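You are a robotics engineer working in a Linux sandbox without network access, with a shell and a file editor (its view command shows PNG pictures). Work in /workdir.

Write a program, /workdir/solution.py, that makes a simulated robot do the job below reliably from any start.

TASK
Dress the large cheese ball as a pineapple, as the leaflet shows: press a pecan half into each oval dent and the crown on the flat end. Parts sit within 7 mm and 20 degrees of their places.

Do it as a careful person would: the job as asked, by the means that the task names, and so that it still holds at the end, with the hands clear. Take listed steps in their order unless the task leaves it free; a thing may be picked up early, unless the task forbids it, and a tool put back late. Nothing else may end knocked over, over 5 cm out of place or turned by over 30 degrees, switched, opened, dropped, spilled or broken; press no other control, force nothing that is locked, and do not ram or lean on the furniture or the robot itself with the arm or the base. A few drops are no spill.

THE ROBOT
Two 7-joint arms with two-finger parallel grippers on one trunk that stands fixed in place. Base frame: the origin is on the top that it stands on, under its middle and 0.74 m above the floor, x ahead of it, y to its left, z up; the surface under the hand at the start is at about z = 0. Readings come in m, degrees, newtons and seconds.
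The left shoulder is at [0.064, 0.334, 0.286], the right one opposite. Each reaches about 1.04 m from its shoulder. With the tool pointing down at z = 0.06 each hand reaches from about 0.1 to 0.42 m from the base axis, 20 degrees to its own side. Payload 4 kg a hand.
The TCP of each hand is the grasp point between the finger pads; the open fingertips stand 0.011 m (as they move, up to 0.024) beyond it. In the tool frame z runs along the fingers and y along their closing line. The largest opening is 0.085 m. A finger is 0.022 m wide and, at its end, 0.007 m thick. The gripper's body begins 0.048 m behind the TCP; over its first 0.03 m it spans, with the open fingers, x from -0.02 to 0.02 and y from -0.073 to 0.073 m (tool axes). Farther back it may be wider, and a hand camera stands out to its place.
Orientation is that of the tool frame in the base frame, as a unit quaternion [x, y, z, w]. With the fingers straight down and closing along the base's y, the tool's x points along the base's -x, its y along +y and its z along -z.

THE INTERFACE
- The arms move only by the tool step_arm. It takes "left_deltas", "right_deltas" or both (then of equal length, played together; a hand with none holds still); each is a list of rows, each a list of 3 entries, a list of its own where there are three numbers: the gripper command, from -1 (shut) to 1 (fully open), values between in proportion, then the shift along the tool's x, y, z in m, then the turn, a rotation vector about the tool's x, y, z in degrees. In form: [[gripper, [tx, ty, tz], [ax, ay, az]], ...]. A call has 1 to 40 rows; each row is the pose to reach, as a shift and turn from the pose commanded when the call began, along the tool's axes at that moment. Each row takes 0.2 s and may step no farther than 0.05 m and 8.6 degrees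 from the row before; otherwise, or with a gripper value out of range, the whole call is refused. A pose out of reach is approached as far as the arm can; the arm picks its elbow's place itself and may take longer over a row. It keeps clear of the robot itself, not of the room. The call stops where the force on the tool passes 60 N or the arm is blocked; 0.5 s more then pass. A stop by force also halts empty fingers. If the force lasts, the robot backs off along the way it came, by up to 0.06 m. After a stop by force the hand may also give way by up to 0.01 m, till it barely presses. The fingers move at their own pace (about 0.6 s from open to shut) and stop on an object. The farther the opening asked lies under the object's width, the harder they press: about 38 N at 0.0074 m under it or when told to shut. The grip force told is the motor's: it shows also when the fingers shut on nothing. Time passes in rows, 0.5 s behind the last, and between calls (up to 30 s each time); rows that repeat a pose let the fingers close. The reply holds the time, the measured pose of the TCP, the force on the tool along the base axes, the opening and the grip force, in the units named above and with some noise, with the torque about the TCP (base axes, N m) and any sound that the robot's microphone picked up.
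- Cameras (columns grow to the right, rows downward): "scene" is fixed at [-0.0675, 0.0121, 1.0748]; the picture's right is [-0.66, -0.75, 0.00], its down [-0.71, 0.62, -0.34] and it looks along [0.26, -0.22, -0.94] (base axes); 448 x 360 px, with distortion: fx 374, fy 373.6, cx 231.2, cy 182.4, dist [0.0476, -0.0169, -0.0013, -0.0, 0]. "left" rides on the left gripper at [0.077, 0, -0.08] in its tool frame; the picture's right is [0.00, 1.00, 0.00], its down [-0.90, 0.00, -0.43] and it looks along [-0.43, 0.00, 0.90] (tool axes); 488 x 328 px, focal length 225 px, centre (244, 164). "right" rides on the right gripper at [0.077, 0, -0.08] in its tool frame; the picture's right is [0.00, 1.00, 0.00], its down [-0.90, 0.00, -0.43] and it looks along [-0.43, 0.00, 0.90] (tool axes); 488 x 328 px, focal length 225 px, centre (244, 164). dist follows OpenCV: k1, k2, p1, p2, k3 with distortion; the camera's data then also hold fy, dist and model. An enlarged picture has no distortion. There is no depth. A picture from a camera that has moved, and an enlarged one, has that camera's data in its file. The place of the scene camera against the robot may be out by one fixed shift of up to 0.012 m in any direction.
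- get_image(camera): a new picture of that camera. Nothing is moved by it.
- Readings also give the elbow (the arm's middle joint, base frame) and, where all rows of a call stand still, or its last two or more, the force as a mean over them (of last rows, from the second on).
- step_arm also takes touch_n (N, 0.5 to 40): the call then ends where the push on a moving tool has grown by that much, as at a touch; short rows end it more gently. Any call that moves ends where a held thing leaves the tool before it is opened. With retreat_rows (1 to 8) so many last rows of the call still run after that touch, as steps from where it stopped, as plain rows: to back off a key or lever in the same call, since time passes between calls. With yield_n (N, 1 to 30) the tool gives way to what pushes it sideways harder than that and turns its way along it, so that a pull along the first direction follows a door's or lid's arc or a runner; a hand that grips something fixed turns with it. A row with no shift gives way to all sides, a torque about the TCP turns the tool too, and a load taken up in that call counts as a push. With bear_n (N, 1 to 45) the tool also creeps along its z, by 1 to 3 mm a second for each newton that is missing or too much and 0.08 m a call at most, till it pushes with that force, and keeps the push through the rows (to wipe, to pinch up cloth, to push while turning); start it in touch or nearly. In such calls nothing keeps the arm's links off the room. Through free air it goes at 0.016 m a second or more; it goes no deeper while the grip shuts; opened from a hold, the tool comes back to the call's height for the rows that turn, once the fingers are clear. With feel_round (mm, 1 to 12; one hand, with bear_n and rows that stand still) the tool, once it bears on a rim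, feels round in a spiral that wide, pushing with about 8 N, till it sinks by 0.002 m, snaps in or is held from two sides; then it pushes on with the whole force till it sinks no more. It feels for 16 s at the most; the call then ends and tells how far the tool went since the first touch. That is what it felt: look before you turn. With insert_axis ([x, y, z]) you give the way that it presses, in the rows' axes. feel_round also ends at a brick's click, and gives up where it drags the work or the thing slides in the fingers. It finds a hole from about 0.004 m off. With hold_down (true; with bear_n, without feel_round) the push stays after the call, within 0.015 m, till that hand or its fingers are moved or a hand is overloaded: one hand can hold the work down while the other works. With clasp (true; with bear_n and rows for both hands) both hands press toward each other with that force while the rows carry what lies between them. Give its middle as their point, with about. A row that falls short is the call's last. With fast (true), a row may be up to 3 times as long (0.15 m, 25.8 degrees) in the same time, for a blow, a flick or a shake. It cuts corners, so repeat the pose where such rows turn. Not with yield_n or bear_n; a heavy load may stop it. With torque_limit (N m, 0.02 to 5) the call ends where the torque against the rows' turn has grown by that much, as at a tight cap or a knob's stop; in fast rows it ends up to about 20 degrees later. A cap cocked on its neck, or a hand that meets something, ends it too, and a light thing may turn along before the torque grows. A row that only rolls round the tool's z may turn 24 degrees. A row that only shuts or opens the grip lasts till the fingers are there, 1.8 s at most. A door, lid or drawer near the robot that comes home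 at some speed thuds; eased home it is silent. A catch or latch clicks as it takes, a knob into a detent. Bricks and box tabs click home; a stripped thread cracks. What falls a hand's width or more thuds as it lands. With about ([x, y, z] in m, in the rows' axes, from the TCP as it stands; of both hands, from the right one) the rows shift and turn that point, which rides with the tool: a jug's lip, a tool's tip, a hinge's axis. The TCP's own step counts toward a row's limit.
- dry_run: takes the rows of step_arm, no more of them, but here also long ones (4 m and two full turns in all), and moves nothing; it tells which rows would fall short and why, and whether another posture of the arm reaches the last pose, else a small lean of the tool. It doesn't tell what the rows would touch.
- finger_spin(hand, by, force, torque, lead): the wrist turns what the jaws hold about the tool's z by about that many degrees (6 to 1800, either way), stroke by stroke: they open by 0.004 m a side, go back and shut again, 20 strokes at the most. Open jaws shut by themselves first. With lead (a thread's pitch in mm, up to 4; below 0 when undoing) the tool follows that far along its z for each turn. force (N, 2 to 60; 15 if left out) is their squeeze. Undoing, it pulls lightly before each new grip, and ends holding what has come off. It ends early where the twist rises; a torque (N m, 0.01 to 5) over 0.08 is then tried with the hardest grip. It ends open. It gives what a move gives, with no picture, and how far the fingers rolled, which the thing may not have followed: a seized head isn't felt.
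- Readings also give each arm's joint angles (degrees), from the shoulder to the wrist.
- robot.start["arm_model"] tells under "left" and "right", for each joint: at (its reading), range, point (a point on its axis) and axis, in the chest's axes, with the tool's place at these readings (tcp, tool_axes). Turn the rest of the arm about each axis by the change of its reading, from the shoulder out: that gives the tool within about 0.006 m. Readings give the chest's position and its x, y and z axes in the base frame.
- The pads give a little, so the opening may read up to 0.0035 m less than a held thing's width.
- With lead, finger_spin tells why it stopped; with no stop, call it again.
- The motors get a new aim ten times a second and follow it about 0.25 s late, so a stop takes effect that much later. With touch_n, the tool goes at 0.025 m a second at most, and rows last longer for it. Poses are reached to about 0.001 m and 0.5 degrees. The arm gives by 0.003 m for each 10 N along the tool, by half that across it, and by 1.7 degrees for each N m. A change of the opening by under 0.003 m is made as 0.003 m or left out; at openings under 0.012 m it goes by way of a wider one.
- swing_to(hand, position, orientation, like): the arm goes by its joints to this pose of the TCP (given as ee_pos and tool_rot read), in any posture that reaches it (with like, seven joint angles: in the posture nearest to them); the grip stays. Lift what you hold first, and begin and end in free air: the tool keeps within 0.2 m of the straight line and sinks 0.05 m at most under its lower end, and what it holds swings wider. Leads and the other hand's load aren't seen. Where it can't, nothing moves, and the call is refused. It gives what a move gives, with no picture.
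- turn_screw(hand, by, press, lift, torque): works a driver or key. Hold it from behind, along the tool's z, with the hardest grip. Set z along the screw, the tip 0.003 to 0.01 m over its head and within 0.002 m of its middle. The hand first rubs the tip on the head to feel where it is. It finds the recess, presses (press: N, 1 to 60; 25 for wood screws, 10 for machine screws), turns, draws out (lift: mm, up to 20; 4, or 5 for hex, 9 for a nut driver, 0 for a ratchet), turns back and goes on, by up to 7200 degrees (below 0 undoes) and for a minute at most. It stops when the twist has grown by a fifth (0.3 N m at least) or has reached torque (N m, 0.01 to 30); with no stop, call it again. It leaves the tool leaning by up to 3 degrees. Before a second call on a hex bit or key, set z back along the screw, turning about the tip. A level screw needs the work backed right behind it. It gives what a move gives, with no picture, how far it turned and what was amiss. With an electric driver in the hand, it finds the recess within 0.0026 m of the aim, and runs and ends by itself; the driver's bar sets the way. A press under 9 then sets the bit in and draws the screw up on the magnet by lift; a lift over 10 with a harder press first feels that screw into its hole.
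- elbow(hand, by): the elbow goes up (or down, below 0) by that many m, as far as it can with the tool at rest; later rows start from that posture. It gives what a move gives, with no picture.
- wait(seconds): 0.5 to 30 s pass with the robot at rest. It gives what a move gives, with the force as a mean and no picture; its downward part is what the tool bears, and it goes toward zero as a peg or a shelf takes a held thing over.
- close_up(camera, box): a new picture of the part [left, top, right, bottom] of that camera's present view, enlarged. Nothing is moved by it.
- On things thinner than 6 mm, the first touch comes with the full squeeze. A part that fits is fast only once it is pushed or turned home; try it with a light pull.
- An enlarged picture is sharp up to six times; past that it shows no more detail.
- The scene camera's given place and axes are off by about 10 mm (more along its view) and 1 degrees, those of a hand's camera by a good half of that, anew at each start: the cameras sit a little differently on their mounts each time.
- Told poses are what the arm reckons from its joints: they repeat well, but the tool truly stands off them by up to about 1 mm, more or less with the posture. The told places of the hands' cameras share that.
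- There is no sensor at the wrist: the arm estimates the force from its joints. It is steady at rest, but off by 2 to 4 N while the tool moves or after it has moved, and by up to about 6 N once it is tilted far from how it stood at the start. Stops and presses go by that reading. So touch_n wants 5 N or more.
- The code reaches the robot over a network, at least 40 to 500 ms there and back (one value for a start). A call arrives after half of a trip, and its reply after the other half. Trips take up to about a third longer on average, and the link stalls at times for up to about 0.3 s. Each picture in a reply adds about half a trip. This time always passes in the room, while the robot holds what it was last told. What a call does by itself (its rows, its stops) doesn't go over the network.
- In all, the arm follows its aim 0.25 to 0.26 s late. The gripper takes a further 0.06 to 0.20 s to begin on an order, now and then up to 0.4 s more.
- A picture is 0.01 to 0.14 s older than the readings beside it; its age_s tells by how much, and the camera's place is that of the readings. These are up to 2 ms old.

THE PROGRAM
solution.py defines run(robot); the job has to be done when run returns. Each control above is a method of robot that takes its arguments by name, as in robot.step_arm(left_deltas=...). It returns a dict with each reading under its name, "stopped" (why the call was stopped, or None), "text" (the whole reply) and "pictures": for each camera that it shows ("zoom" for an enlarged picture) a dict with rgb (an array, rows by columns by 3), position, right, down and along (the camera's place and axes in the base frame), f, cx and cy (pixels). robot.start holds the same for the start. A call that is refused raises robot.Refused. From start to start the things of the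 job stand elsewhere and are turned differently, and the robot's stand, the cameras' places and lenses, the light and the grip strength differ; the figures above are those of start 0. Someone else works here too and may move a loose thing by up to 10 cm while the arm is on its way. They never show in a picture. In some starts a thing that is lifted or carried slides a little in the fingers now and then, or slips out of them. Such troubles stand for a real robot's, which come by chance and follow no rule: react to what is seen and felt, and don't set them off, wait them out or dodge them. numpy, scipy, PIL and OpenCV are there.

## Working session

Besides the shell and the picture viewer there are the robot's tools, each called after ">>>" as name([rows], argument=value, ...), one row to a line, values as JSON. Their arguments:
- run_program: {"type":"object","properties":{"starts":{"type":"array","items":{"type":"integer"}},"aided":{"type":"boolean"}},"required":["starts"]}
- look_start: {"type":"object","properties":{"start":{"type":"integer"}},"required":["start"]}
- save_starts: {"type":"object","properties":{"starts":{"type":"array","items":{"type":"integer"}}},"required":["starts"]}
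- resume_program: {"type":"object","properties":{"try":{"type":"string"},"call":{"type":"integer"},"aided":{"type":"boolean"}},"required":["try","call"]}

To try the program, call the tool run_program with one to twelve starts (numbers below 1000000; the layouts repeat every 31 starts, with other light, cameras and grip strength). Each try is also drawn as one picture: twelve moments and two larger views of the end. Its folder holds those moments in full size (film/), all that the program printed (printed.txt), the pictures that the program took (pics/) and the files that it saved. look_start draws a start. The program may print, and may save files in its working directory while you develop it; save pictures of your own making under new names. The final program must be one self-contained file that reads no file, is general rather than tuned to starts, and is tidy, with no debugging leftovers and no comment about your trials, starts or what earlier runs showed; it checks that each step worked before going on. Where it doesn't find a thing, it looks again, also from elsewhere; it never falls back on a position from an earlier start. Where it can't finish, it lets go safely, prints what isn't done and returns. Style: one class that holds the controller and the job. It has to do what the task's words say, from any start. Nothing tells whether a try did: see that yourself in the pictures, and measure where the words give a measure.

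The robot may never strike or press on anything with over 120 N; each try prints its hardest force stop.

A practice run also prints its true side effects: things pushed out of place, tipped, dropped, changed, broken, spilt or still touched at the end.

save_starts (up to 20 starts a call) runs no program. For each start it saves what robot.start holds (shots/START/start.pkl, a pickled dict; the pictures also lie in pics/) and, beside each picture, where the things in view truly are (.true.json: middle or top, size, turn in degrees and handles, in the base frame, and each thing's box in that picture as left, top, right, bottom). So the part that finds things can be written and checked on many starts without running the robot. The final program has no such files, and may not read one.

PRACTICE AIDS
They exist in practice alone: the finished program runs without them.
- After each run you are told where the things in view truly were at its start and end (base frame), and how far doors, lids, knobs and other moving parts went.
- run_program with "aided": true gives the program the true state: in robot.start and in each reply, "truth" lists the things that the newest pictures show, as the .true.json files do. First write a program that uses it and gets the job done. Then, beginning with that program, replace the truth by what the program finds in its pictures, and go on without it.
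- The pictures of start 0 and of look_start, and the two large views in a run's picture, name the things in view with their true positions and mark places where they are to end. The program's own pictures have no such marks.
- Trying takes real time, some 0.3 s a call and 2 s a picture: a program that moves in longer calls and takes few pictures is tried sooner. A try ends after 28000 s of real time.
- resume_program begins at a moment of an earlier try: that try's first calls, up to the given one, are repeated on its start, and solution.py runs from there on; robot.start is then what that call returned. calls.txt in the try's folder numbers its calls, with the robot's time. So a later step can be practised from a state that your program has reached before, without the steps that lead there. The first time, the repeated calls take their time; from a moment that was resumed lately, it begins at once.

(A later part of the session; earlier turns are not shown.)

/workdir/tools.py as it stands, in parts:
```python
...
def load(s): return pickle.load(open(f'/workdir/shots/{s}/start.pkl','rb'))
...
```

```bash
cd /workdir; cat src/25_scene.py; cat dev_base.py dev_log.py dev5.py mk.sh
```

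```text
    # ------------------------------------------------------------------ the leaflet and the platter

    @staticmethod
    def oval(radii, count, power=2.0):
        """Points round an oval in the xy plane."""
        turn = np.linspace(0, 2 * np.pi, count, endpoint=False)
        circle = np.c_[np.cos(turn), np.sin(turn)]
        return np.c_[np.sign(circle) * np.abs(circle) ** (2 / power) * radii, np.zeros(count)]

    def leaflet_pattern(self):
        """Points in the leaflet's frame, each with what it should show."""
        sheet = np.array([[0, 1, 0], [np.sin(LEAFLET_LEAN), 0, np.cos(LEAFLET_LEAN)], [0, 0, 0]])
        pattern = []
        for across, up, *radii, slant in LEAFLET_DRAWINGS:
            for share, shift, count, kind in ((0.3, 0.17, 4, CHEESE), (0.88, 0, 10, BLUE), (1.18, 0, 10, WHITE)):
                ring = self.oval(share * np.array(radii), count) + [shift * radii[0], 0, 0]
                pattern += [(point, kind) for point in (ring @ self.turn("z", slant).T + [across, up, 0]) @ sheet]
        for across in np.linspace(-1, 1, 9) * (LEAFLET_WIDTH / 2 - 0.005):
            pattern += [(np.array([across, up, 0]) @ sheet, WHITE) for up in (0.005, 0.115)]
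            pattern += [(np.array([-0.008, across, 0]), WOOD)]
        pattern += [(np.array([0, side * (LEAFLET_WIDTH / 2 + 0.008), 0]), WOOD) for side in (1, -1)]
        return pattern

    def platter_outline(self, margin, count):
        return self.oval(PLATTER_RADII + margin, count, 2.4) + [0.002, 0, 0.013]

    def platter_pattern(self):
        """Points in the platter's frame, each with what it should show."""
        pattern = [(point, WOOD if margin > 0 else BLUE) for margin in (-0.008, -0.003, 0.003, 0.009)
                   for point in self.platter_outline(margin, 26)]
        pattern += [(np.array([x, y, 0.008]), BLUE) for x in (0.09, 0.12) for y in (-0.04, 0, 0.04)]
        for index, dent in enumerate(DENTS):
            height, kind = (0.005, NUT) if index in self.filled else (0, CHEESE)
            points = [[-0.009, 0, height], [0.009, 0, height]] @ self.turn("yx", dent[3:]).T
            pattern += [(point + np.array(dent[:3]) / 1000, kind) for point in points]
        return pattern

    def search(self, score, around, spread, count):
        """The row of numbers within spread of around that scores best, by a narrowing random search."""
        rows = around + spread * self.random.uniform(-1, 1, (count, len(spread)))
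        jitter = np.multiply(spread, 2 / count ** (1 / len(spread)))
        for keep in np.geomspace(count / 120 + 20, 15, 9).astype(int):
            scores = np.concatenate([score(part) for part in np.array_split(rows, len(rows) // 3000 + 1)])
            best, jitter = rows[np.argsort(-scores)[:keep]], 0.68 * jitter
            rows = np.r_[best, np.repeat(best, 12, 0) + jitter * self.random.normal(size=(12 * keep, len(spread)))]
        return best[0]

    @staticmethod
    def set_out(points, places):
        """The points, once for each place: a row of x, y, z and degrees about the vertical."""
        turns = Rotation.from_rotvec(np.radians(places[:, 3:]) * UP).as_matrix()
        return points @ turns.transpose(0, 2, 1) + places[:, None, :3]

    def match(self, views, pattern, around, spread, count):
        """The pose on the table, within spread of (x, y, degrees), at which the pattern fits the views best.

        Also gives the share of the pattern's points in view that fit. White tells little: so are wall and robot.
        """
        points, wanted = np.array([p for p, _ in pattern]), np.array([kind for _, kind in pattern])
        worth = np.where(np.eye(8), [0, 0, 0.7, 0.3, 1.5, 1.5, 1.5, 1], [0, 0, -0.7, -0.15, -0.5, -0.5, -0.3, -0.3])

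        def seen(places):
            world = self.set_out(points, np.insert(places, 2, 0, 1))
            return np.array([self.sample(view, view["kinds"], world) for view in views])

        best = self.search(lambda places: worth[wanted, seen(places)].sum((0, 2)), around, spread, count)
        kinds = seen(best[None])
        share = (kinds == wanted).sum() / max((kinds > ELSE).sum(), len(points) / 2)
        return (best * [1, 1, 0], self.turn("z", best[2])), share

    def place_of(self, pose):
        return np.array([pose[0][0], pose[0][1], self.heading(pose[1][:, 0])])

    def find_leaflet(self, views):
        """The leaflet and the wall behind it are all that can be in the arms' way high up."""
        for _ in range(4):
            self.leaflet, share = self.match(views, self.leaflet_pattern(), [0.45, 0, 0], [0.45, 0.65, 110], 100000)
            if share > 0.6:
                return
            views = [self.photo(camera) for camera in self.mount_error]
        print("The leaflet is not seen clearly.")

    def find_platter(self, views):
        self.platter = self.match(views, self.platter_pattern(), [0.35, 0, 0], [0.35, 0.55, 180], 80000)[0]

    def platter_stands(self, view):
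        """Whether a whole view shows the platter's outline where it is thought to be."""
        inner, outer, foot = (self.sample(view, view["kinds"], (self.platter_outline(margin, 90) * [1, 1, height])
                                          @ self.platter[1].T + self.platter[0])
                              for margin, height in ((-0.006, 1), (0.006, 1), (0.006, 0)))
        amiss = (inner == WOOD) | (outer == BLUE) & (foot == BLUE)
        return amiss.sum() < 5 and ((inner == BLUE) & ((outer == WOOD) | (foot == WOOD))).sum() > 8

    def match_platter(self, view, reach):
        """Move the platter to where this view shows it, up to reach away; tells whether it was seen."""
        if self.calibrated and self.platter_stands(view):
            return True
        pose, share = self.match([view], self.platter_pattern(), self.place_of(self.platter),
                                 [reach, reach, min(180, 700 * reach)], int(2e5 * reach))
        if share > 0.55:
            self.platter = pose
        return share > 0.55

    def trace_rims(self, view):
        """Find the thin dark rims of the empty dents, and the outlines of seated pecans, in an enlarged view.

        Gives points on the rims in the platter's frame, their pixels and the rims' normals in the picture.
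        """
        eye, rims = self.eye(view)[0], []
        for index, dent in enumerate(DENTS):
            middle, axes = self.on_ball(dent)
            if self.unit(eye - middle) @ axes[:, 2] > 0.5:
                rim = self.oval(PECAN[0], 24) + 0.0045 * UP if index in self.filled else self.oval(DENT_RADII, 24)
                rims.append(rim @ self.turn("yx", dent[3:]).T + np.array(dent[:3]) / 1000)
        if not rims:
            return np.empty((0, 3)), np.empty((0, 2)), np.empty((0, 2))
        rims = np.array(rims)
        per_mm = self.scale(view, self.on_ball(BALL_TOP)[0])
        shade = view["light"] + view["blue"]
        dark = cv2.GaussianBlur(shade, (0, 0), 1.5 * per_mm) - cv2.GaussianBlur(shade, (0, 0), 0.3 * per_mm)
        cheese = cv2.morphologyEx((view["kinds"] == CHEESE).astype(np.uint8), cv2.MORPH_CLOSE, self.disc(2 * per_mm))
        dark[cv2.erode(cheese, self.disc(1.8 * per_mm)) == 0] = 0
        if self.filled:
            nuts = cv2.GaussianBlur(self.nut_mask(view, per_mm).astype(np.float32), (0, 0), 0.6 * per_mm)
            dark += 0.24 * nuts * (1 - nuts)
        wide = cv2.GaussianBlur(np.clip(dark, 0, 0.06), (0, 0), 0.8 * per_mm)
        few = rims[:, ::2].reshape(-1, 3)
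        place = self.search(lambda places: self.sample(view, wide, self.set_out(few, places)).sum(1),
                            np.insert(self.place_of(self.platter), 2, 0),
                            [0.009, 0.009, 0.001 if self.calibrated else 0.012, 5], 4000)
        pixels = self.project(view, self.set_out(rims.reshape(-1, 3), place[None])[0]).reshape(len(rims), -1, 2)
        normals = self.unit(np.roll(pixels, -1, 1) - np.roll(pixels, 1, 1))[..., ::-1] * [1, -1]
        steps = np.linspace(-1.6, 1.6, 41) * per_mm
        across = pixels[..., None, :] + normals[..., None, :] * steps[:, None]
        depth = map_coordinates(dark, [across[..., 1], across[..., 0]], order=1)
        found = (depth.max(-1) > 0.015) & (np.abs(depth.argmax(-1) - 20) < 19)
        found &= (found.mean(1) > 0.45)[:, None]
        return rims[found], (pixels + normals * steps[depth.argmax(-1)][..., None])[found], normals[found]

    def fit_rims(self, traced, hands=()):
        """Fit the platter's pose, and the mounts of these hands' cameras, to pairs of a view and its traced rims.

        Gives the median misfit in pixels.
        """
        first = np.r_[self.place_of(self.platter), np.ravel([self.mount_error[hand] for hand in hands])]
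        leeway = np.r_[0.01, 0.01, 1.0, np.tile([0.01] * 3 + [0.012] * 3, len(hands))]

        def misfit(x):
            errors = dict(zip(hands, x[3:].reshape(-1, 6)))
            place = np.insert(x[:3], 2, 0)[None]
            return np.concatenate([((self.project(view, self.set_out(points, place)[0], errors.get(view["camera"]))
                                     - pixels) * normals).sum(1) for view, (points, pixels, normals) in traced])

        x = least_squares(lambda x: np.r_[misfit(x), (x - first) / leeway], first, loss="soft_l1", x_scale=leeway).x
        self.platter = np.r_[x[:2], 0], self.turn("z", x[2])
        self.mount_error.update(zip(hands, x[3:].reshape(-1, 6)))
        return np.median(np.abs(misfit(x)))

    def study_ball(self, hand, count):
        """Enlarged views of the ball from well different sides, each with its traced rims; and the whole views."""
        traced, whole, earlier, turned = [], [], [], 0 if self.calibrated else 70
        for _ in range(count + 3):
            if len(traced) == count or not self.look_at(self.on_ball(BALL_TOP)[0], 0.2, [hand], earlier, 35, turned):
                break
            earlier.append(self.aim[hand][1])
            whole.append(self.photo(hand))
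            if self.match_platter(whole[-1], 0.02 if traced else 0.12):
                self.take_note(whole[-1])
                view = self.photo(hand, self.on_ball(BALL_TOP)[0], 0.075)
                rims = self.trace_rims(view)
                if len(rims[0]) >= 40:
                    traced.append((view, rims))
        return traced, whole

    def calibrate(self):
        """The dents show at once where the platter stands and how each hand's camera sits on its mount."""
        self.calibrated = False
        traced, whole = (right + left for right, left in zip(self.study_ball("right", 4), self.study_ball("left", 4)))
        hands = [hand for hand in HANDS if sum(view["camera"] == hand for view, _ in traced) >= 2]
        if not hands:
            self.find_platter([self.photo(camera) for camera in self.mount_error])
            raise Setback("the ball's dents are not seen")
        traced = [pair for pair in traced if pair[0]["camera"] in hands]
        self.fit_rims(traced, hands)
        self.hands, self.calibrated = hands, True
        misfit = self.fit_rims([(view, self.trace_rims(view)) for view, _ in traced], hands)
        if misfit > 1.5 or np.abs(list(self.mount_error.values())).max() > 0.045:
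            self.mount_error, self.calibrated = {camera: np.zeros(6) for camera in self.mount_error}, False
            raise Setback("the views of the ball's dents do not agree")
        leaflet, share = self.match(whole, self.leaflet_pattern(), self.place_of(self.leaflet), [0.03, 0.03, 4], 4000)
        if share > 0.7:
            self.leaflet = leaflet

    def locate_platter(self):
        """Measure the platter's pose anew, but keep the old one where the two agree."""
        before, traced = self.platter, []
        for hand in sorted(self.hands, key=lambda hand: hand != self.active):
            if len(traced) < 2 and (hand == self.active or not self.held):
                traced += self.study_ball(hand, 3)[0]
        if len(traced) < 2 or self.fit_rims(traced) > 2.5:
            return
        ends = np.array([[-0.11, 0, 0], [0.06, 0, 0]])
        shift = ends @ (self.platter[1] - before[1]).T + self.platter[0] - before[0]
        if np.linalg.norm(shift, axis=1).max() < 0.0025:
            self.platter = before

import pickle, sys, time, traceback
np.set_printoptions(suppress=True,precision=4,linewidth=160)
class Spy:
    def __init__(s,r): s.r=r; s.start=r.start; s.Refused=r.Refused; s.n=0; s.truth=r.start.get('truth'); s.pic=None; s.calls=0
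    def __getattr__(s,k):
        def f(**a):
            o=getattr(s.r,k)(**a); s.calls+=1
            if o.get('pictures'):
                s.truth=o.get('truth'); s.pic=list(o['pictures'].values())[0]; s.n+=1
            if 'sound' in o['text'].lower() or 'thud' in o['text'].lower(): print('   SOUND',[l for l in o['text'].split('\n') if 'sound' in l.lower() or 'thud' in l.lower()])
            return o
        return f
class Dev(PineappleDresser):
    keep=True
    def __init__(s,robot): super().__init__(Spy(robot))
    def photo(s,camera,point=None,radius=None):
        v=super().photo(camera,point,radius); v['n']=s.robot.n; v['truth']=s.robot.truth
        if s.keep:
            p=dict(s.robot.pic); p['rgb']=cv2.imencode('.png',p['rgb'])[1]
            pickle.dump(dict(pic=p,camera=camera,point=point,radius=radius,truth=s.robot.truth,mount=dict(s.mount_error),platter=s.platter,leaflet=s.leaflet,filled=set(s.filled),wood=dict(s.wood),state={k:v for k,v in s.state.items() if k not in('pictures','truth','text','arm_model')},call=s.robot.calls),open('v%03d.pkl'%s.robot.n,'wb'))
        return v
    def swing(s,h,pose,q):
        q0=s.joints(h)
        try: super().swing(h,pose,q)
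        finally:
            dq=np.degrees(s.joints(h)-q)
            if np.abs(dq).max()>15: print('  SWING DEVIATES call',s.robot.calls,h,'from',np.degrees(q0).round(1),'like',np.degrees(q).round(1),'got',np.degrees(s.joints(h)).round(1),pose[0])
    def log(s,h,tag=''):
        o=s.state; p,R=s.pose(h)
        print(tag,'dev',((s.aim[h][0]-p)@R*1e3).round(1),'F',(np.array(o[h+'_contact_force'])@R).round(1),'w',o[h+'_grip_width'],'gf',o[h+'_grip_force'],o['stopped'] or '')
    def near(s,p,name='pecan half'):
        T=[t for t in s.robot.truth or [] if t['name']==name]
        if not T: return None
        return min(T,key=lambda t:np.linalg.norm(np.array(t['centre'])-p))
def tp(t):
    return t and (t['centre'],t['yaw'],t['tilt'])
class D(Dev):
    def say(s,*a): print('[%d c%d p%d]'%(s.state['t'],s.robot.calls,s.robot.n),*a,flush=True)
    def fit_rims(s,traced,hands=()):
        m=super().fit_rims(traced,hands); s.say('fit',[len(r[0]) for v,r in traced],round(m,2),s.place_of(s.platter),*[(h,(s.mount_error[h][:3]*1e3).round(1),np.degrees(s.mount_error[h][3:]).round(2)) for h in hands], tp(s.near(s.platter[0],'large cheese ball'))); return m
    def inspect(s,solid,near):
        s.say('inspect','pecan' if solid is PECAN else 'crown',near.round(3),'hints',len(s.pecans))
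        t=super().inspect(solid,near); p,R=t['pose']
        s.say('   ->',p.round(4),'yaw %.0f tilt %.0f'%(s.heading(R[:,0 if solid is PECAN else 2]),s.angle(R[:,2],UP)),'flat',t['flat'],'mis %.2f'%t['misfit'],[int(x['grooved']) for x in t['sightings']],'true',tp(s.near(p,'pecan half' if solid is PECAN else 'pineapple crown')))
        return t
    def look_further(s,d=.36):
        r=super().look_further(d); s.say('look_further',r,len(s.pecans)); return r
    def take(s,plan,thing,for_ball=False):
        g=plan['grip']; R=plan['poses'][-1][1]
        s.say('take',plan['hand'],'cost %.1f gap %.4f w %.4f tilt %.0f'%(g['cost'],g['gap'],g['width'],s.angle(-R[:,2],UP)),'clear %.3f'%plan['gap'],g.get('slant',''))
        super().take(plan,thing,for_ball); s.log(plan['hand'],'    lifted')
    def put_down(s,*a):
        s.say('put_down'); super().put_down(*a); s.say('   at',s.aim[s.active][0])
    rec=None
    def glide(s,hand,*p,**k):
        super().glide(hand,*p,**k)
        if s.rec is not None: s.rec.append((s.pose(hand)[0],np.array(s.state[hand+'_contact_force'])))
    def press(s,hand,pose,normal,heights,force,lag=.006):
        s.rec=[]; r=None
        try: r=super().press(hand,pose,normal,heights,force,lag); return r
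        finally:
            rec,s.rec=s.rec,None; F=np.array([f@normal for p,f in rec]); F0=np.median(F[:3]) if rec else 0
            s.say('   press',hand,r,'lean %.0f'%s.angle(-pose[1][:,2],normal),'F0 %.1f'%F0,' '.join('%.1f:%.1f'%(1e3*(p-pose[0])@normal,f-F0) for (p,_),f in list(zip(rec,F))[-7:]))
    def pecan_between_fingers(s,hand,index):
        r=super().pecan_between_fingers(hand,index); s.btw.append((r[:2]*1e3).round(1)); return r
    def lay_in(s,hand,index,tool,force):
        s.btw=[]; r=None
        try: r=super().lay_in(hand,index,tool,force); return r
        finally: s.say('   lay_in',index,r,*s.btw,'w',s.state[hand+'_grip_width'])
    def look_over(s): s.say('=== look_over'); r=super().look_over(); s.say('   filled',len(s.filled),r); return r
    def fit_solid(s,solid,sightings,first,floor=None,flat=False):
        r=super().fit_solid(solid,sightings,first,floor,flat); s.lastfit=r,sightings; return r
    def pecan_in(s,hand,index):
        s.lastfit=None; r=super().pecan_in(hand,index); c,R=s.backed(s.on_ball(DENTS[index]),-.0045); msg=''
        if s.lastfit:
            (p,A),m=s.lastfit[0]; msg='err %s yaw %.0f mis %.2f gr %.3f'%(((p-c)@R*1e3).round(1),s.heading(R.T@A[:,0]),m,s.lastfit[1][0]['grooved'])
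        t=s.near(c); b=s.near(c,'large cheese ball')
        if t and b:
            keep=s.platter; s.platter=(np.r_[b['centre'][:2],0],s.turn('z',b['yaw'])); c2,R2=s.backed(s.on_ball(DENTS[index]),-.0045); s.platter=keep
            msg+=' TRUE err %s yaw %.0f tilt %.0f'%(((t['centre']-c2)@R2*1e3).round(0),(t['yaw']-s.heading(R2[:,0])+90)%180-90,t['tilt']-s.angle(R2[:,2],UP))
        s.say('   in',index,bool(r),msg); return r
    def match_platter(s,view,reach):
        b=s.place_of(s.platter); r=super().match_platter(view,reach); d=s.place_of(s.platter)-b
        s.say('   match',r,(d*[1e3,1e3,1]).round(1)); return r
    def fill_dent(s,i): s.say('=== dent',i); super().fill_dent(i)
    def park(s,h,w=None): s.say('park',h); super().park(h,w)
    def crown_error(s):
        r=super().crown_error(); c=s.near(s.platter[0],'pineapple crown'); b=s.near(s.platter[0],'large cheese ball'); m=''
        if c and b:
            keep=s.platter; s.platter=(np.r_[b['centre'][:2],0],s.turn('z',b['yaw'])); seat=s.on_ball(SEAT); s.platter=keep
            m=((c['centre']-seat[0])@seat[1]*1e3).round(0),c['tilt']
        s.say('   crown error %.1f'%(1e3*r),'TRUE',m); return r
    def locate_platter(s): s.say('locate_platter'); super().locate_platter()
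    def firm_up(s,i): s.say('=== firm',i); super().firm_up(i)
    def put_on_crown(s,i): s.say('=== crown',i); super().put_on_crown(i)
    def route(s,h,g):
        t=time.process_time(); r=super().route(h,g); t=time.process_time()-t
        if r is None or t>3: s.say('   route',h,r and len(r),'%.1fs'%t,np.degrees(s.joints(h)).round(),np.degrees(g).round())
        return r
    def attempt(s,step,*a):
        def f(*a):
            try: return step(*a)
            except ValueError: traceback.print_exc(file=sys.stdout); raise
        return super().attempt(f,*a)
    def final(s):
        T={}
        for cam in ('scene',):
            s.robot.get_image(camera=cam)
        tr=s.robot.truth
        if not tr: return ''
        b=s.near(s.platter[0],'large cheese ball')
        if not b: return 'ball hidden'
        s.platter=(np.r_[b['centre'][:2],0],s.turn('z',b['yaw'])); out=[]
        for i in range(14):
            c,R=s.pecan_place(i); t=s.near(c)
            out.append('%.0f/%.0f'%(1e3*np.linalg.norm(t['centre']-c),abs((t['yaw']-s.heading(R[:,0])+90)%180-90)) if t else '-')
        c=s.near(s.platter[0],'pineapple crown'); seat=s.on_ball(SEAT)
        return ' '.join(out)+' crown '+(str((((c['centre']-seat[0])@seat[1]*1e3).round(0),c['tilt'])) if c else '-')
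    def recover(s): s.log(s.active,'recover'); super().recover()
def run(robot):
    so=sys.stdout; sys.stdout=open('log.txt','w'); t0=time.time(); d=D(robot); d.deadline=2400
    global TIME_FOR_CROWN, TIME_FOR_REPAIRS
    TIME_FOR_CROWN=600; TIME_FOR_REPAIRS=300
    try: d.dress()
    except Exception: traceback.print_exc(file=sys.stdout); traceback.print_exc(file=so)
    d.say('end real',time.time()-t0,'cpu',time.process_time()); f=d.final(); d.say('FINAL',f); sys.stdout.close(); sys.stdout=so
    print('filled',len(d.filled),'crowned',d.crowned,'t',d.state['t'],f)
#!/bin/bash
cd /workdir; cat src/[0-8]*.py > sol_core.py; cat sol_core.py dev_base.py dev_log.py $1 > solution.py; python3 -c "import ast;ast.parse(open('solution.py').read())"
```

```bash
cd /workdir; cat tl.py; ls runs | tail -14; for s in 10 15 19 30; do echo "##### $s"; grep -n "left its\|=== look_over\|=== crown 0\|FINAL" runs/060_start$s/log.txt | head -30; done
```

```text
import re,sys,glob,itertools
for d in sorted(glob.glob('runs/'+sys.argv[1])):
    ev=[]; t=0
    for l in open(d+'/log.txt'):
        m=re.match(r'\[(\d+) ',l)
        if m: t=int(m[1])
        m=re.search(r'=== (\w+) ?(\d*)',l)
        if m: ev.append((m[1][0]+(m[2] if m[1]=='dent' else ''),t))
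        elif l.startswith('Setback') and ev and ev[-1][0]=='f' : ev.append(('!',t))
    out=[]
    for k,g in itertools.groupby(ev,key=lambda e:e[0]):
        g=list(g); out.append('%s%s'%(k,'x%d'%len(g) if len(g)>1 else '')+('@%d'%g[0][1] if k in 'cl' or k=='f' and len(g)>5 else ''))
    print(d[9:],' '.join(out))
059_start5
059_start9
060_start10
060_start15
060_start17
060_start19
060_start20
060_start22
060_start23
060_start24
060_start27
060_start28
060_start29
060_start30
##### 10
508:[2668 c1550 p427] === crown 0
588:[3086 c1805 p486] === crown 0
598:[3107 c1821 p496] === look_over
671:[3444 c1986 p554] === crown 0
681:[3468 c2002 p564] === look_over
762:[3777 c2174 p635] === crown 0
772:[3803 c2191 p645] === look_over
855:[4108 c2357 p718] === crown 0
865:[4128 c2373 p728] === look_over
941:[4428 c2532 p797] === crown 0
951:[4450 c2548 p807] === look_over
1038:[4799 c2723 p881] === crown 0
1048:[4821 c2739 p891] === look_over
1066:[4833 c2757 p905] FINAL 1/0 1/0 2/0 2/0 1/1 1/0 1/1 1/0 2/0 3/1 3/1 1/0 2/1 34/5 crown (array([-0.,  0., 48.]), 60)
##### 15
220:Setback: a pecan has left its place.
265:[1523 c1028 p230] === crown 0
330:Setback: a pecan has left its place.
351:[1893 c1283 p295] === crown 0
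361:[1920 c1301 p305] === look_over
385:[1975 c1353 p327] === crown 0
443:Setback: a pecan has left its place.
479:[2365 c1625 p404] === crown 0
488:[2386 c1639 p412] === look_over
584:[2687 c1811 p485] === crown 0
596:[2709 c1827 p495] === look_over
678:[3019 c1994 p561] === crown 0
688:[3040 c2010 p571] === look_over
794:[3362 c2206 p662] === crown 0
806:[3387 c2222 p672] === look_over
824:[3402 c2241 p686] FINAL 1/0 2/0 2/0 2/0 3/1 2/1 4/2 1/0 30/1 2/1 3/0 1/1 4/0 2/0 crown (array([ 1.,  3., 48.]), 60)
##### 19
252:Setback: a pecan has left its place.
297:[1624 c1092 p238] === crown 0
347:Setback: a pecan has left its place.
370:Setback: a pecan has left its place.
394:[2049 c1376 p312] === crown 0
404:[2070 c1393 p322] === look_over
492:[2385 c1596 p394] === crown 0
502:[2408 c1613 p404] === look_over
592:[2736 c1794 p479] === crown 0
602:[2764 c1812 p489] === look_over
678:[3080 c2012 p543] === crown 0
741:Setback: a pecan has left its place.
775:[3580 c2355 p622] === crown 0
860:[3985 c2623 p689] === crown 0
870:[4009 c2639 p699] === look_over
888:[4023 c2658 p713] FINAL 2/1 1/0 2/0 1/0 1/0 2/1 2/0 1/0 1/0 1/0 2/0 1/0 33/1 1/0 crown (array([ 1.,  1., 49.]), 60)
##### 30
457:Setback: a pecan has left its place.
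501:[2631 c1330 p410] === crown 0
572:[3056 c1572 p463] === crown 0
582:[3085 c1588 p473] === look_over
669:[3392 c1756 p545] === crown 0
679:[3419 c1773 p555] === look_over
775:[3721 c1928 p634] === crown 0
785:[3749 c1945 p644] === look_over
881:[4053 c2100 p723] === crown 0
891:[4081 c2117 p733] === look_over
989:[4384 c2265 p812] === crown 0
999:[4413 c2282 p822] === look_over
1102:[4713 c2435 p907] === crown 0
1112:[4741 c2452 p917] === look_over
1130:[4763 c2471 p931] FINAL 1/0 2/1 1/0 2/1 0/0 1/1 2/0 1/0 2/0 1/0 3/0 2/0 2/0 34/1 crown (array([-1., -1., 48.]), 60)
```

```bash
cd /workdir; for s in 15 19 20 22 24 29 10 30 23 17 27 28; do echo "##### $s"; grep -B3 "left its" runs/060_start$s/log.txt | grep " in " | cut -c1-150; done
```

```text
##### 15
[1325 c887 p191]    in 5 True err [-0.7 -0.8  0. ] yaw 1 mis 0.17 gr 1.000 TRUE err [-1. -0. -0.] yaw 0 tilt -1
[1328 c890 p193]    in 6 False err [0.7 5.5 0. ] yaw 1 mis 0.18 gr 1.000 TRUE err [1. 7. 0.] yaw 1 tilt -1
[1824 c1246 p279]    in 11 True err [2.  0.1 0. ] yaw -0 mis 0.20 gr 1.000 TRUE err [-0. -0.  0.] yaw 1 tilt -1
[1830 c1250 p281]    in 12 False err [1.  5.1 0. ] yaw -0 mis 0.17 gr 1.000 TRUE err [-3.  3.  0.] yaw -0 tilt -1
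[2237 c1543 p373]    in 7 True err [-0.6 -1.9  0. ] yaw -1 mis 0.15 gr 1.000 TRUE err [-1.  0. -0.] yaw -0 tilt -1
[2242 c1547 p375]    in 8 False  TRUE err [17. 24. -4.] yaw 1 tilt 14
##### 19
[1411 c958 p205]    in 7 False  TRUE err [20. 27. -6.] yaw -2 tilt -6
[1865 c1262 p276]    in 7 False  TRUE err [  4. -12.   0.] yaw -0 tilt -1
[1947 c1317 p292]    in 11 True err [ 1.9 -1.9  0. ] yaw 0 mis 0.18 gr 1.000 TRUE err [-1. -1.  1.] yaw -0 tilt -1
[1958 c1323 p294]    in 12 False  TRUE err [-24. -23.  -6.] yaw -1 tilt -16
[3426 c2250 p594]    in 7 False  TRUE err [-22. -28.  -4.] yaw -1 tilt 16
##### 20
[1628 c960 p223]    in 2 True err [-0.2 -1.5  0. ] yaw 1 mis 0.16 gr 1.000 TRUE err [-1.  3. -0.] yaw 1 tilt 1
[1636 c964 p225]    in 3 False  TRUE err [19. 28. -6.] yaw 6 tilt 1
[1723 c1021 p240]    in 6 True err [ 1.9 -1.7  0. ] yaw -0 mis 0.17 gr 1.000 TRUE err [-0.  2. -0.] yaw 0 tilt -1
[1727 c1024 p242]    in 7 False  TRUE err [21. 29. -6.] yaw -1 tilt -6
[1765 c1049 p251]    in 8 True err [-0.1 -0.4  0. ] yaw 1 mis 0.14 gr 1.000 TRUE err [-2.  1.  0.] yaw 1 tilt -1
[1773 c1053 p253]    in 9 False  TRUE err [ 22. -27.  -5.] yaw 0 tilt 14
##### 22
[1654 c956 p207]    in 7 False  TRUE err [-21. -26.  -5.] yaw -2 tilt 16
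##### 24
[1727 c951 p211]    in 7 False  TRUE err [22. 26. -5.] yaw -2 tilt -6
[2502 c1361 p306]    in 1 True err [-3.4 -1.2  0. ] yaw 1 mis 0.19 gr 1.000 TRUE err [-1.  0.  0.] yaw 0 tilt -1
[2506 c1364 p308]    in 2 False err [ 7.5 -0.5 -0. ] yaw 0 mis 0.19 gr 1.000 TRUE err [ 9. -1. -0.] yaw -1 tilt 1
[2526 c1376 p316]    in 3 False  TRUE err [43.  0. -6.] yaw 0 tilt -15
[2570 c1402 p325]    in 4 True err [-3.1  2.1  0. ] yaw 2 mis 0.18 gr 1.000 TRUE err [-0.  3. -0.] yaw -0 tilt -1
[2574 c1405 p327]    in 5 False err [-0.9 -5.8  0. ] yaw -1 mis 0.17 gr 1.000 TRUE err [ 1. -4.  0.] yaw 0 tilt -1
[2633 c1436 p338]    in 7 False err [ 5.2 -2.4  0. ] yaw -0 mis 0.18 gr 1.000 TRUE err [ 6. -2.  1.] yaw -0 tilt -1
[2653 c1449 p346]    in 8 False  TRUE err [ 20. -28.  -6.] yaw -5 tilt -17
[2675 c1462 p354]    in 9 False  TRUE err [20. 29. -6.] yaw 5 tilt -17
[2707 c1478 p362]    in 10 False  TRUE err [-22. -23.  -5.] yaw 2 tilt -20
[2735 c1494 p370]    in 11 False  TRUE err [-20.  21.  -4.] yaw -2 tilt -20
[2769 c1511 p378]    in 12 False  TRUE err [ 20. -25.  -7.] yaw -5 tilt -24
[2778 c1515 p380]    in 13 False  TRUE err [22. 23. -6.] yaw 5 tilt -24
[3199 c1738 p431]    in 1 True err [-0.1  0.2  0. ] yaw 0 mis 0.19 gr 1.000 TRUE err [-2. -1.  1.] yaw 1 tilt -1
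[3202 c1741 p433]    in 4 False err [0.4 6.2 0. ] yaw -1 mis 0.16 gr 1.000 TRUE err [-1.  5.  0.] yaw -0 tilt -1
[3221 c1753 p441]    in 6 False err [5.  4.3 0. ] yaw -1 mis 0.17 gr 1.000 TRUE err [ 3.  3. -0.] yaw 0 tilt -1
##### 29
##### 10
##### 30
[2376 c1183 p375]    in 1 True err [-0.  -0.2  0. ] yaw 1 mis 0.18 gr 1.000 TRUE err [-1. -0.  0.] yaw 1 tilt -1
[2380 c1186 p377]    in 2 False err [8.4 2.6 0. ] yaw -2 mis 0.17 gr 1.000 TRUE err [ 8.  2. -1.] yaw -2 tilt 1
##### 23
##### 17
##### 27
##### 28
```

```bash
cd /workdir; python3 - <<'E'
import pickle
p=pickle.load(open('runs/060_start19/v205.pkl','rb'))
print(p.keys()); 
for t in p['truth'][:6]: print(t)
print(p['state'])
E
```

```text
dict_keys(['pic', 'camera', 'point', 'radius', 'truth', 'mount', 'platter', 'leaflet', 'filled', 'wood', 'state', 'call'])
{'name': 'large cheese ball', 'centre': [0.367, -0.208, 0.029], 'size': [0.36, 0.2, 0.057], 'yaw': -91.0, 'tilt': 0, 'foot_top_z': [0.0, 0.057]}
{'name': 'pecan half', 'centre': [0.395, -0.16, 0.057], 'size': [0.03, 0.018, 0.009], 'yaw': 90.0, 'tilt': 16, 'foot_top_z': [0.05, 0.065]}
{'name': 'pecan half', 'centre': [0.317, -0.139, 0.043], 'size': [0.03, 0.018, 0.009], 'yaw': -97.0, 'tilt': 39, 'foot_top_z': [0.032, 0.054]}
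{'name': 'pecan half', 'centre': [0.37, -0.095, 0.048], 'size': [0.03, 0.018, 0.009], 'yaw': 89.0, 'tilt': 22, 'foot_top_z': [0.038, 0.058]}
{'name': 'pecan half', 'centre': [0.341, -0.159, 0.058], 'size': [0.03, 0.018, 0.009], 'yaw': -93.0, 'tilt': 16, 'foot_top_z': [0.05, 0.065]}
{'name': 'pecan half', 'centre': [0.368, -0.223, 0.056], 'size': [0.03, 0.018, 0.009], 'yaw': 89.0, 'tilt': 13, 'foot_top_z': [0.048, 0.064]}
{'stopped': None, 't': 1411.7, 'left_ee_pos': [0.3249, -0.208, 0.1297], 'left_tool_rot': [-0.696, 0.699, -0.066, 0.149], 'left_contact_force': [-2.3, 1.9, 1.6], 'left_torque': [-0.33, -0.04, -0.34], 'left_grip_width': 0.0299, 'left_grip_force': 0.2, 'left_joint angles': [66.6, 49.9, -13.7, 67.0, 31.1, 69.4, 1.9], 'left_elbow': [0.1921, 0.038, 0.5577], 'right_ee_pos': [0.132, -0.6062, 0.3564], 'right_tool_rot': [0.991, 0.13, 0.002, -0.001], 'right_contact_force': [0.8, 1.3, -1.4], 'right_torque': [-0.28, 0.15, 0.0], 'right_grip_width': 0.0299, 'right_grip_force': 0.1, 'right_joint angles': [-53.2, -4.4, 20.8, 101.4, 1.4, 82.8, 88.7], 'right_elbow': [0.0371, -0.3088, 0.7059], 'chest position': [0.0, -0.0, 0.2858], 'chest axes': [[1.0, -0.0001, 0.0], [0.0001, 1.0, 0.0], [0.0, 0.0, 1.0]]}
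```

```bash
cd /workdir; sed -n 95,256p runs/060_start19/log.txt | cut -c1-190
```

```text
[504 c349 p86] take right cost 0.0 gap 0.0060 w 0.0181 tilt 0 clear 0.032 
    lifted dev [ 0.1 -0.4  1. ] F [0.  0.8 1.6] w 0.0163 gf 13.1 
[536 c370 p88]    press right True lean 0 F0 -0.9 2.9:1.1 1.7:0.1 0.8:0.5 0.8:0.4 -0.2:0.7 -0.3:2.8 -0.1:3.6
[538 c373 p90]    lay_in 6 True [-0.3 -0.1] [ 0.2 -0.2] w 0.0201
[542 c377 p91]    in 6 True err [1.5 0.  0. ] yaw -0 mis 0.16 gr 1.000 TRUE err [ 1.  1. -0.] yaw 0 tilt -1
[557 c387 p91]    press right True lean 0 F0 0.9 3.1:0.2 2.0:0.9 0.9:-0.0 0.2:1.3 0.2:3.4 0.2:5.5 0.2:7.6
[559 c390 p92]    in 6 True err [1.5 0.1 0. ] yaw -1 mis 0.16 gr 1.000 TRUE err [ 1.  1. -0.] yaw 0 tilt -1
[559 c390 p92] === dent 7
[559 c390 p92] inspect pecan [0.538 0.187 0.008] hints 6
[568 c396 p95]    -> [0.5391 0.186  0.0046] yaw 105 tilt 0 flat True mis 0.24 [1, 1] true ([0.54, 0.186, 0.005], -75.0, 0)
[568 c396 p95] take left cost 0.0 gap 0.0060 w 0.0181 tilt 0 clear 0.060 
[571 c397 p95] park right
    lifted dev [ 0.3 -0.   0.2] F [1.4 1.6 1. ] w 0.0163 gf 13.2 
[606 c418 p97]    press left True lean 0 F0 2.3 5.6:0.0 3.3:0.4 2.6:-0.5 1.6:-0.8 1.6:-0.7 1.1:0.3 1.2:1.9
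[608 c421 p99]    lay_in 7 True [-0.2 -0.4] [ 0.  -0.4] w 0.0201
[612 c425 p100]    in 7 True err [ 1.  -0.6  0. ] yaw 1 mis 0.18 gr 1.000 TRUE err [-1.  0.  0.] yaw -0 tilt -1
[627 c435 p100]    press left True lean 0 F0 0.9 2.9:-0.1 1.9:0.6 0.9:-0.2 0.6:2.7 0.7:3.1 0.7:4.4 0.7:6.8
[630 c438 p101]    in 7 True err [ 1.3 -0.6  0. ] yaw 1 mis 0.17 gr 1.000 TRUE err [-1.  0.  0.] yaw -0 tilt -1
[630 c438 p101] === dent 8
[630 c438 p101] inspect pecan [ 0.161 -0.157  0.008] hints 5
[630 c438 p101] park right
[640 c446 p104]    -> [ 0.1614 -0.1585  0.0045] yaw -171 tilt 0 flat True mis 0.15 [1, 1] true ([0.161, -0.158, 0.005], 9.0, 0)
[640 c446 p104] take left cost 0.0 gap 0.0060 w 0.0181 tilt 0 clear 0.060 
    lifted dev [-0.3 -0.1  0.5] F [ 0.3 -0.9  0.3] w 0.0163 gf 12.1 
[670 c467 p106]    press left True lean 0 F0 1.3 2.7:-0.4 1.5:0.1 1.5:-0.0 0.7:-0.1 0.1:1.4 0.1:2.0 0.0:2.5
[672 c470 p108]    lay_in 8 True [-0.2  0.3] [-0.5  0.3] w 0.0201
[676 c474 p109]    in 8 True err [0.9 0.6 0. ] yaw -0 mis 0.14 gr 1.000 TRUE err [-1.  1.  0.] yaw -0 tilt -1
[692 c485 p109]    press left True lean 0 F0 1.6 2.2:-0.2 1.3:0.4 0.4:-0.2 0.3:1.5 0.3:3.8 0.2:5.2 0.2:8.3
[695 c488 p110]    in 8 True err [0.9 0.3 0. ] yaw -0 mis 0.15 gr 1.000 TRUE err [-1.  1.  0.] yaw -0 tilt -1
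[695 c488 p110] === dent 9
[695 c488 p110] inspect pecan [ 0.211 -0.226  0.008] hints 4
[700 c492 p112] park right
[710 c496 p113]    -> [ 0.2115 -0.2271  0.0046] yaw 28 tilt 0 flat True mis 0.24 [1, 1] true ([0.211, -0.227, 0.005], -151.0, 0)
[710 c496 p113] take left cost 0.0 gap 0.0060 w 0.0181 tilt 0 clear 0.052 
    lifted dev [ 0.2 -0.4  0.3] F [ 0.8  0.2 -1. ] w 0.0163 gf 13.3 
[741 c515 p115]    press left True lean 0 F0 1.2 5.4:0.0 3.6:-0.6 2.3:-0.4 1.3:0.4 1.3:0.4 1.1:2.7 1.2:6.1
[744 c518 p117]    lay_in 9 True [0.5 0.2] [ 0.9 -0.2] w 0.0201
[748 c522 p118]    in 9 True err [-0.4 -0.3  0. ] yaw -0 mis 0.18 gr 1.000 TRUE err [-1.  1.  1.] yaw 0 tilt -1
[760 c530 p118]    press left True lean 0 F0 2.6 5.0:-0.7 3.9:0.0 2.7:0.6 2.5:0.2 1.0:0.1 0.9:2.1 0.8:5.4
[762 c533 p119]    in 9 True err [-0.5 -0.2  0. ] yaw -0 mis 0.18 gr 1.000 TRUE err [-1.  1.  1.] yaw 0 tilt -1
[762 c533 p119] === dent 10
[762 c533 p119] inspect pecan [ 0.161 -0.337  0.008] hints 3
[766 c536 p121] park left
[781 c542 p122]    -> [ 0.1589 -0.338   0.0043] yaw 30 tilt 0 flat True mis 0.40 [1, 1] true ([0.159, -0.338, 0.005], 30.0, 0)
[781 c542 p122] take left cost 1.0 gap 0.0060 w 0.0181 tilt 15 clear 0.015 
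[783 c543 p122] park right
    lifted dev [0.2 0.1 0.1] F [1.5 0.3 0.6] w 0.0163 gf 13.1 
[805 c553 p123] put_down
[816 c560 p123]    at [0.4664 0.0864 0.0921]
[816 c560 p123] === dent 10
[816 c560 p123] inspect pecan [0.46  0.08  0.006] hints 3
[821 c565 p126]    -> [0.4603 0.0802 0.0046] yaw 45 tilt 0 flat True mis 0.20 [1, 1] true ([0.46, 0.08, 0.005], 45.0, 0)
[821 c565 p126] take right cost 0.0 gap 0.0060 w 0.0181 tilt 0 clear 0.060 
[823 c566 p126] park left
    lifted dev [ 1.  -0.4  0. ] F [ 1.6 -0.7  0.8] w 0.0163 gf 12.3 
[863 c589 p128]    press right True lean 0 F0 0.1 2.7:-0.3 1.4:0.1 1.4:0.2 0.5:0.1 -0.1:2.2 -0.1:1.6 0.0:3.3
[871 c597 p131]    lay_in 10 False [-1.6  1.2] [-1.3  1.6] [-0.9  2.6] w 0.0163
[884 c606 p131]    press right True lean 0 F0 -0.9 3.8:0.2 2.7:0.1 1.7:0.7 1.2:-0.2 0.3:0.7 -0.3:1.3 -0.3:3.3
[887 c609 p133]    lay_in 10 True [-1.5  0.4] [-1.6  0.5] w 0.0201
[890 c613 p134]    in 10 True err [0.  0.8 0. ] yaw -0 mis 0.16 gr 1.000 TRUE err [-0.  1. -1.] yaw 0 tilt -1
[890 c613 p134] === dent 11
[894 c615 p135] look_further True 2
[896 c617 p136] look_further True 2
[904 c621 p137] look_further True 3
[904 c621 p137] inspect pecan [ 0.633 -0.536  0.008] hints 3
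[913 c628 p140]    -> [ 0.6338 -0.5376  0.0044] yaw 107 tilt 0 flat True mis 0.28 [1, 1] true ([0.635, -0.537, 0.005], -73.0, 0)
[913 c628 p140] take right cost 1.5 gap 0.0060 w 0.0306 tilt 0 clear 0.007 
    lifted dev [ 0.5 -0.3  0.4] F [-0.1 -2.8  1.7] w 0.0286 gf 8.1 
[927 c636 p141] put_down
[940 c643 p141]    at [ 0.22  -0.08   0.092]
[940 c643 p141] === dent 11
[940 c643 p141] inspect pecan [ 0.22  -0.08   0.006] hints 3
[945 c648 p144]    -> [ 0.2181 -0.0797  0.0046] yaw 45 tilt 0 flat True mis 0.20 [1, 1] true ([0.219, -0.08, 0.005], 45.0, 0)
[945 c648 p144] take left cost 0.0 gap 0.0060 w 0.0181 tilt 0 clear 0.052 
[947 c649 p144] park right
    lifted dev [-0.2 -0.3  0.7] F [ 0.4 -1.   0.2] w 0.0163 gf 12.5 
[985 c671 p146]    press left True lean 0 F0 3.2 3.8:0.1 3.0:-1.5 1.8:-0.7 0.8:-1.0 0.4:-0.9 0.4:1.0 0.4:2.3
[987 c674 p148]    lay_in 11 True [ 1.6 -1. ] [ 1.2 -1. ] w 0.0201
[991 c678 p149]    in 11 True err [ 0.1 -1.9  0. ] yaw -1 mis 0.20 gr 1.000 TRUE err [-1. -1.  1.] yaw -0 tilt -1
[991 c678 p149] === dent 12
[991 c678 p149] inspect pecan [ 0.283 -0.212  0.008] hints 3
[1001 c685 p153]    -> [ 0.2785 -0.2049  0.0152] yaw -91 tilt 153 flat False mis 0.28 [0, 0, 0] true ([0.279, -0.205, 0.015], -91.0, 149)
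[1001 c685 p153] take left cost 2.5 gap 0.0060 w 0.0306 tilt 27 clear 0.009 
    lifted dev [ 0.4 -0.2  0.6] F [ 0.4 -0.3  0.9] w 0.0286 gf 10.2 
[1013 c692 p154] put_down
[1022 c698 p154]    at [ 0.18   -0.2     0.0945]
[1022 c698 p154] === dent 12
[1022 c698 p154] inspect pecan [ 0.18  -0.2    0.006] hints 3
[1027 c703 p157]    -> [ 0.1804 -0.1999  0.0045] yaw 90 tilt 180 flat True mis 0.16 [0, 0] true ([0.18, -0.2, 0.005], -90.0, 180)
[1027 c703 p157] take right cost 4.3 gap 0.0060 w 0.0181 tilt 65 clear 0.008 
[1030 c704 p157] park left
    lifted dev [-0.8  0.2  0.1] F [-0.6 -2.6  0.4] w 0.0167 gf 10.6 
[1047 c713 p158] put_down
[1065 c721 p158]    at [ 0.22   -0.4068  0.0795]
[1065 c721 p158] === dent 12
[1065 c721 p158] inspect pecan [ 0.22  -0.36   0.006] hints 3
[1071 c726 p161]    -> [ 0.2202 -0.3798  0.0044] yaw 96 tilt 0 flat True mis 0.24 [1, 1] true ([0.22, -0.38, 0.005], 96.0, 0)
[1071 c726 p161] take right cost 2.0 gap 0.0060 w 0.0181 tilt 30 clear 0.052 
    lifted dev [ 0.8 -0.7  0.7] F [ 0.5 -0.2  2.1] w 0.0167 gf 10.8 
[1083 c733 p162] put_down
[1095 c740 p162]    at [ 0.2013 -0.04    0.0889]
[1095 c740 p162] === dent 12
[1095 c740 p162] inspect pecan [ 0.18  -0.04   0.006] hints 3
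[1102 c746 p165]    -> [ 0.179  -0.0412  0.0045] yaw -0 tilt 0 flat True mis 0.24 [1, 1] true ([0.18, -0.042, 0.005], -180.0, 0)
[1102 c746 p165] take right cost 0.0 gap 0.0060 w 0.0181 tilt 0 clear 0.029 
    lifted dev [ 0.1 -0.1  0.3] F [-0.7 -1.7  1.2] w 0.0167 gf 10.6 
[1138 c769 p167]    press right True lean 0 F0 0.5 1.5:0.0 1.0:0.0 0.3:-0.4 0.3:-0.1 -1.1:1.5 -1.1:1.6 -1.0:3.0
[1141 c772 p169]    lay_in 12 True [2.3 1.7] [2.3 1.9] w 0.0211
[1145 c776 p170]    in 12 True err [0.7 2.2 0. ] yaw 1 mis 0.16 gr 1.000 TRUE err [0. 2. 0.] yaw -0 tilt -1
[1145 c776 p170] === dent 13
[1145 c776 p170] inspect pecan [ 0.106 -0.559  0.008] hints 2
[1153 c782 p173]    -> [ 0.1009 -0.5621  0.0044] yaw -3 tilt 0 flat True mis 0.27 [1, 1] true ([0.101, -0.562, 0.005], -3.0, 0)
[1153 c782 p173] take right cost 1.0 gap 0.0060 w 0.0181 tilt 15 clear 0.059 
    lifted dev [ 0.3  0.1 -0. ] F [0.5 0.8 1.7] w 0.0167 gf 11.0 
[1169 c790 p174] put_down
[1182 c797 p174]    at [ 0.1864 -0.1536  0.0921]
[1182 c797 p174] === dent 13
[1182 c797 p174] inspect pecan [ 0.18  -0.16   0.006] hints 2
[1186 c802 p177]    -> [ 0.1792 -0.1598  0.0046] yaw 44 tilt 0 flat True mis 0.24 [1, 1] true ([0.18, -0.16, 0.005], 45.0, 0)
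[1186 c802 p177] take left cost 0.0 gap 0.0060 w 0.0181 tilt 0 clear 0.058 
[1188 c803 p177] park right
    lifted dev [ 0.1 -0.1  0.7] F [-1.6  1.1 -1. ] w 0.0163 gf 13.1 
[1227 c824 p179]    press left True lean 0 F0 1.3 4.7:-1.0 3.7:0.1 1.9:1.6 1.8:1.5 1.3:0.4 0.8:0.7 0.5:3.7
[1230 c827 p181]    lay_in 13 True [ 1.6 -0.5] [ 1.4 -0.2] w 0.0201
[1233 c831 p182]    in 13 True err [ 0.4 -0.8  0. ] yaw -0 mis 0.17 gr 1.000 TRUE err [ 0.  0. -0.] yaw 0 tilt -1
[1233 c831 p182] === firm 0
[1241 c836 p184]    in 0 True err [-1.8  0.6  0. ] yaw -0 mis 0.19 gr 1.000 TRUE err [-2.  1. -0.] yaw -1 tilt 0
[1256 c846 p184]    press left True lean 0 F0 0.1 2.8:-0.1 2.8:0.1 1.6:0.6 0.5:-0.0 0.3:2.4 0.3:4.6 0.2:8.3
[1259 c849 p185]    in 0 True err [-1.7  0.3  0. ] yaw -0 mis 0.20 gr 1.000 TRUE err [-2.  1. -0.] yaw -1 tilt 0
[1259 c849 p185] === firm 1
[1261 c852 p187]    in 1 True err [-1.4  0.1  0. ] yaw 0 mis 0.16 gr 1.000 TRUE err [-2.  1.  1.] yaw 0 tilt -1
[1276 c862 p187]    press left True lean 0 F0 0.1 3.5:0.0 2.4:0.3 1.5:-0.5 0.6:0.7 0.5:3.1 0.4:4.9 0.4:5.8
[1279 c865 p188]    in 1 True err [-1.1  0.2  0. ] yaw 0 mis 0.19 gr 1.000 TRUE err [-2.  1.  1.] yaw 0 tilt -1
[1279 c865 p188] === firm 2
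[1282 c868 p190]    in 2 True err [-1.3  1.1  0. ] yaw 0 mis 0.18 gr 1.000 TRUE err [-2.  1. -1.] yaw 0 tilt 1
[1297 c878 p190]    press left True lean 6 F0 0.3 3.1:0.0 2.3:-0.4 1.0:-0.1 0.8:1.4 0.7:2.7 0.7:3.8 0.6:5.1
[1300 c881 p191]    in 2 True err [-1.2  1.4  0. ] yaw 0 mis 0.19 gr 1.000 TRUE err [-2.  1. -1.] yaw 0 tilt 1
[1300 c881 p191] === firm 3
[1304 c884 p193]    in 3 True err [-1.1  0.9  0. ] yaw 1 mis 0.17 gr 1.000 TRUE err [-1.  1.  1.] yaw 0 tilt -1
[1319 c894 p193]    press left True lean 0 F0 1.9 3.2:0.0 2.0:1.5 1.2:-0.1 0.7:2.7 0.5:3.1 0.5:5.5 0.5:7.1
[1322 c897 p194]    in 3 True err [-1.1  0.9  0. ] yaw 1 mis 0.19 gr 1.000 TRUE err [-1.  1.  1.] yaw 0 tilt -1
[1322 c897 p194] === firm 4
[1326 c900 p196]    in 4 True err [-1.3  0.5  0. ] yaw 1 mis 0.16 gr 1.000 TRUE err [-2.  0.  0.] yaw -0 tilt -1
[1342 c911 p196]    press left True lean 0 F0 2.2 2.3:-0.0 1.0:-0.4 0.2:-0.2 0.1:1.7 0.1:3.2 0.1:4.6 0.0:5.8
[1345 c914 p197]    in 4 True err [-1.4  0.4  0. ] yaw 1 mis 0.17 gr 1.000 TRUE err [-2.  0.  0.] yaw -0 tilt -1
[1345 c914 p197] === firm 5
[1348 c917 p199]    in 5 True err [-0.8  0.6  0. ] yaw -1 mis 0.18 gr 1.000 TRUE err [-2.  1.  1.] yaw -1 tilt -1
[1363 c927 p199]    press left True lean 0 F0 1.4 3.1:0.0 2.1:-0.7 0.7:-1.1 0.5:1.0 0.5:3.2 0.5:3.0 0.4:5.3
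[1366 c930 p200]    in 5 True err [-0.9  0.4  0. ] yaw -1 mis 0.19 gr 1.000 TRUE err [-2.  1.  1.] yaw -1 tilt -1
[1366 c930 p200] === firm 6
[1368 c931 p200] park left
[1381 c938 p202]    in 6 True err [1.  0.1 0. ] yaw -0 mis 0.14 gr 1.000 TRUE err [-0.  1. -1.] yaw 0 tilt -1
[1396 c948 p202]    press right True lean 0 F0 -0.7 2.6:-0.2 2.7:-0.2 1.7:-0.4 0.2:0.0 0.2:2.2 0.0:4.7 0.1:6.9
[1398 c951 p203]    in 6 True err [0.9 0.2 0. ] yaw -0 mis 0.16 gr 1.000 TRUE err [-0.  1. -1.] yaw 0 tilt -1
[1398 c951 p203] === firm 7
[1398 c951 p203] park right
[1411 c958 p205]    in 7 False  TRUE err [20. 27. -6.] yaw -2 tilt -6
Setback: a pecan has left its place.
recover dev [ 0.4 -0.6  0.4] F [-2.1  1.8 -2. ] w 0.0299 gf 0.2 
[1411 c958 p205] locate_platter
[1415 c960 p206]    match True [0. 0. 0.]
[1415 c961 p207] park right
```

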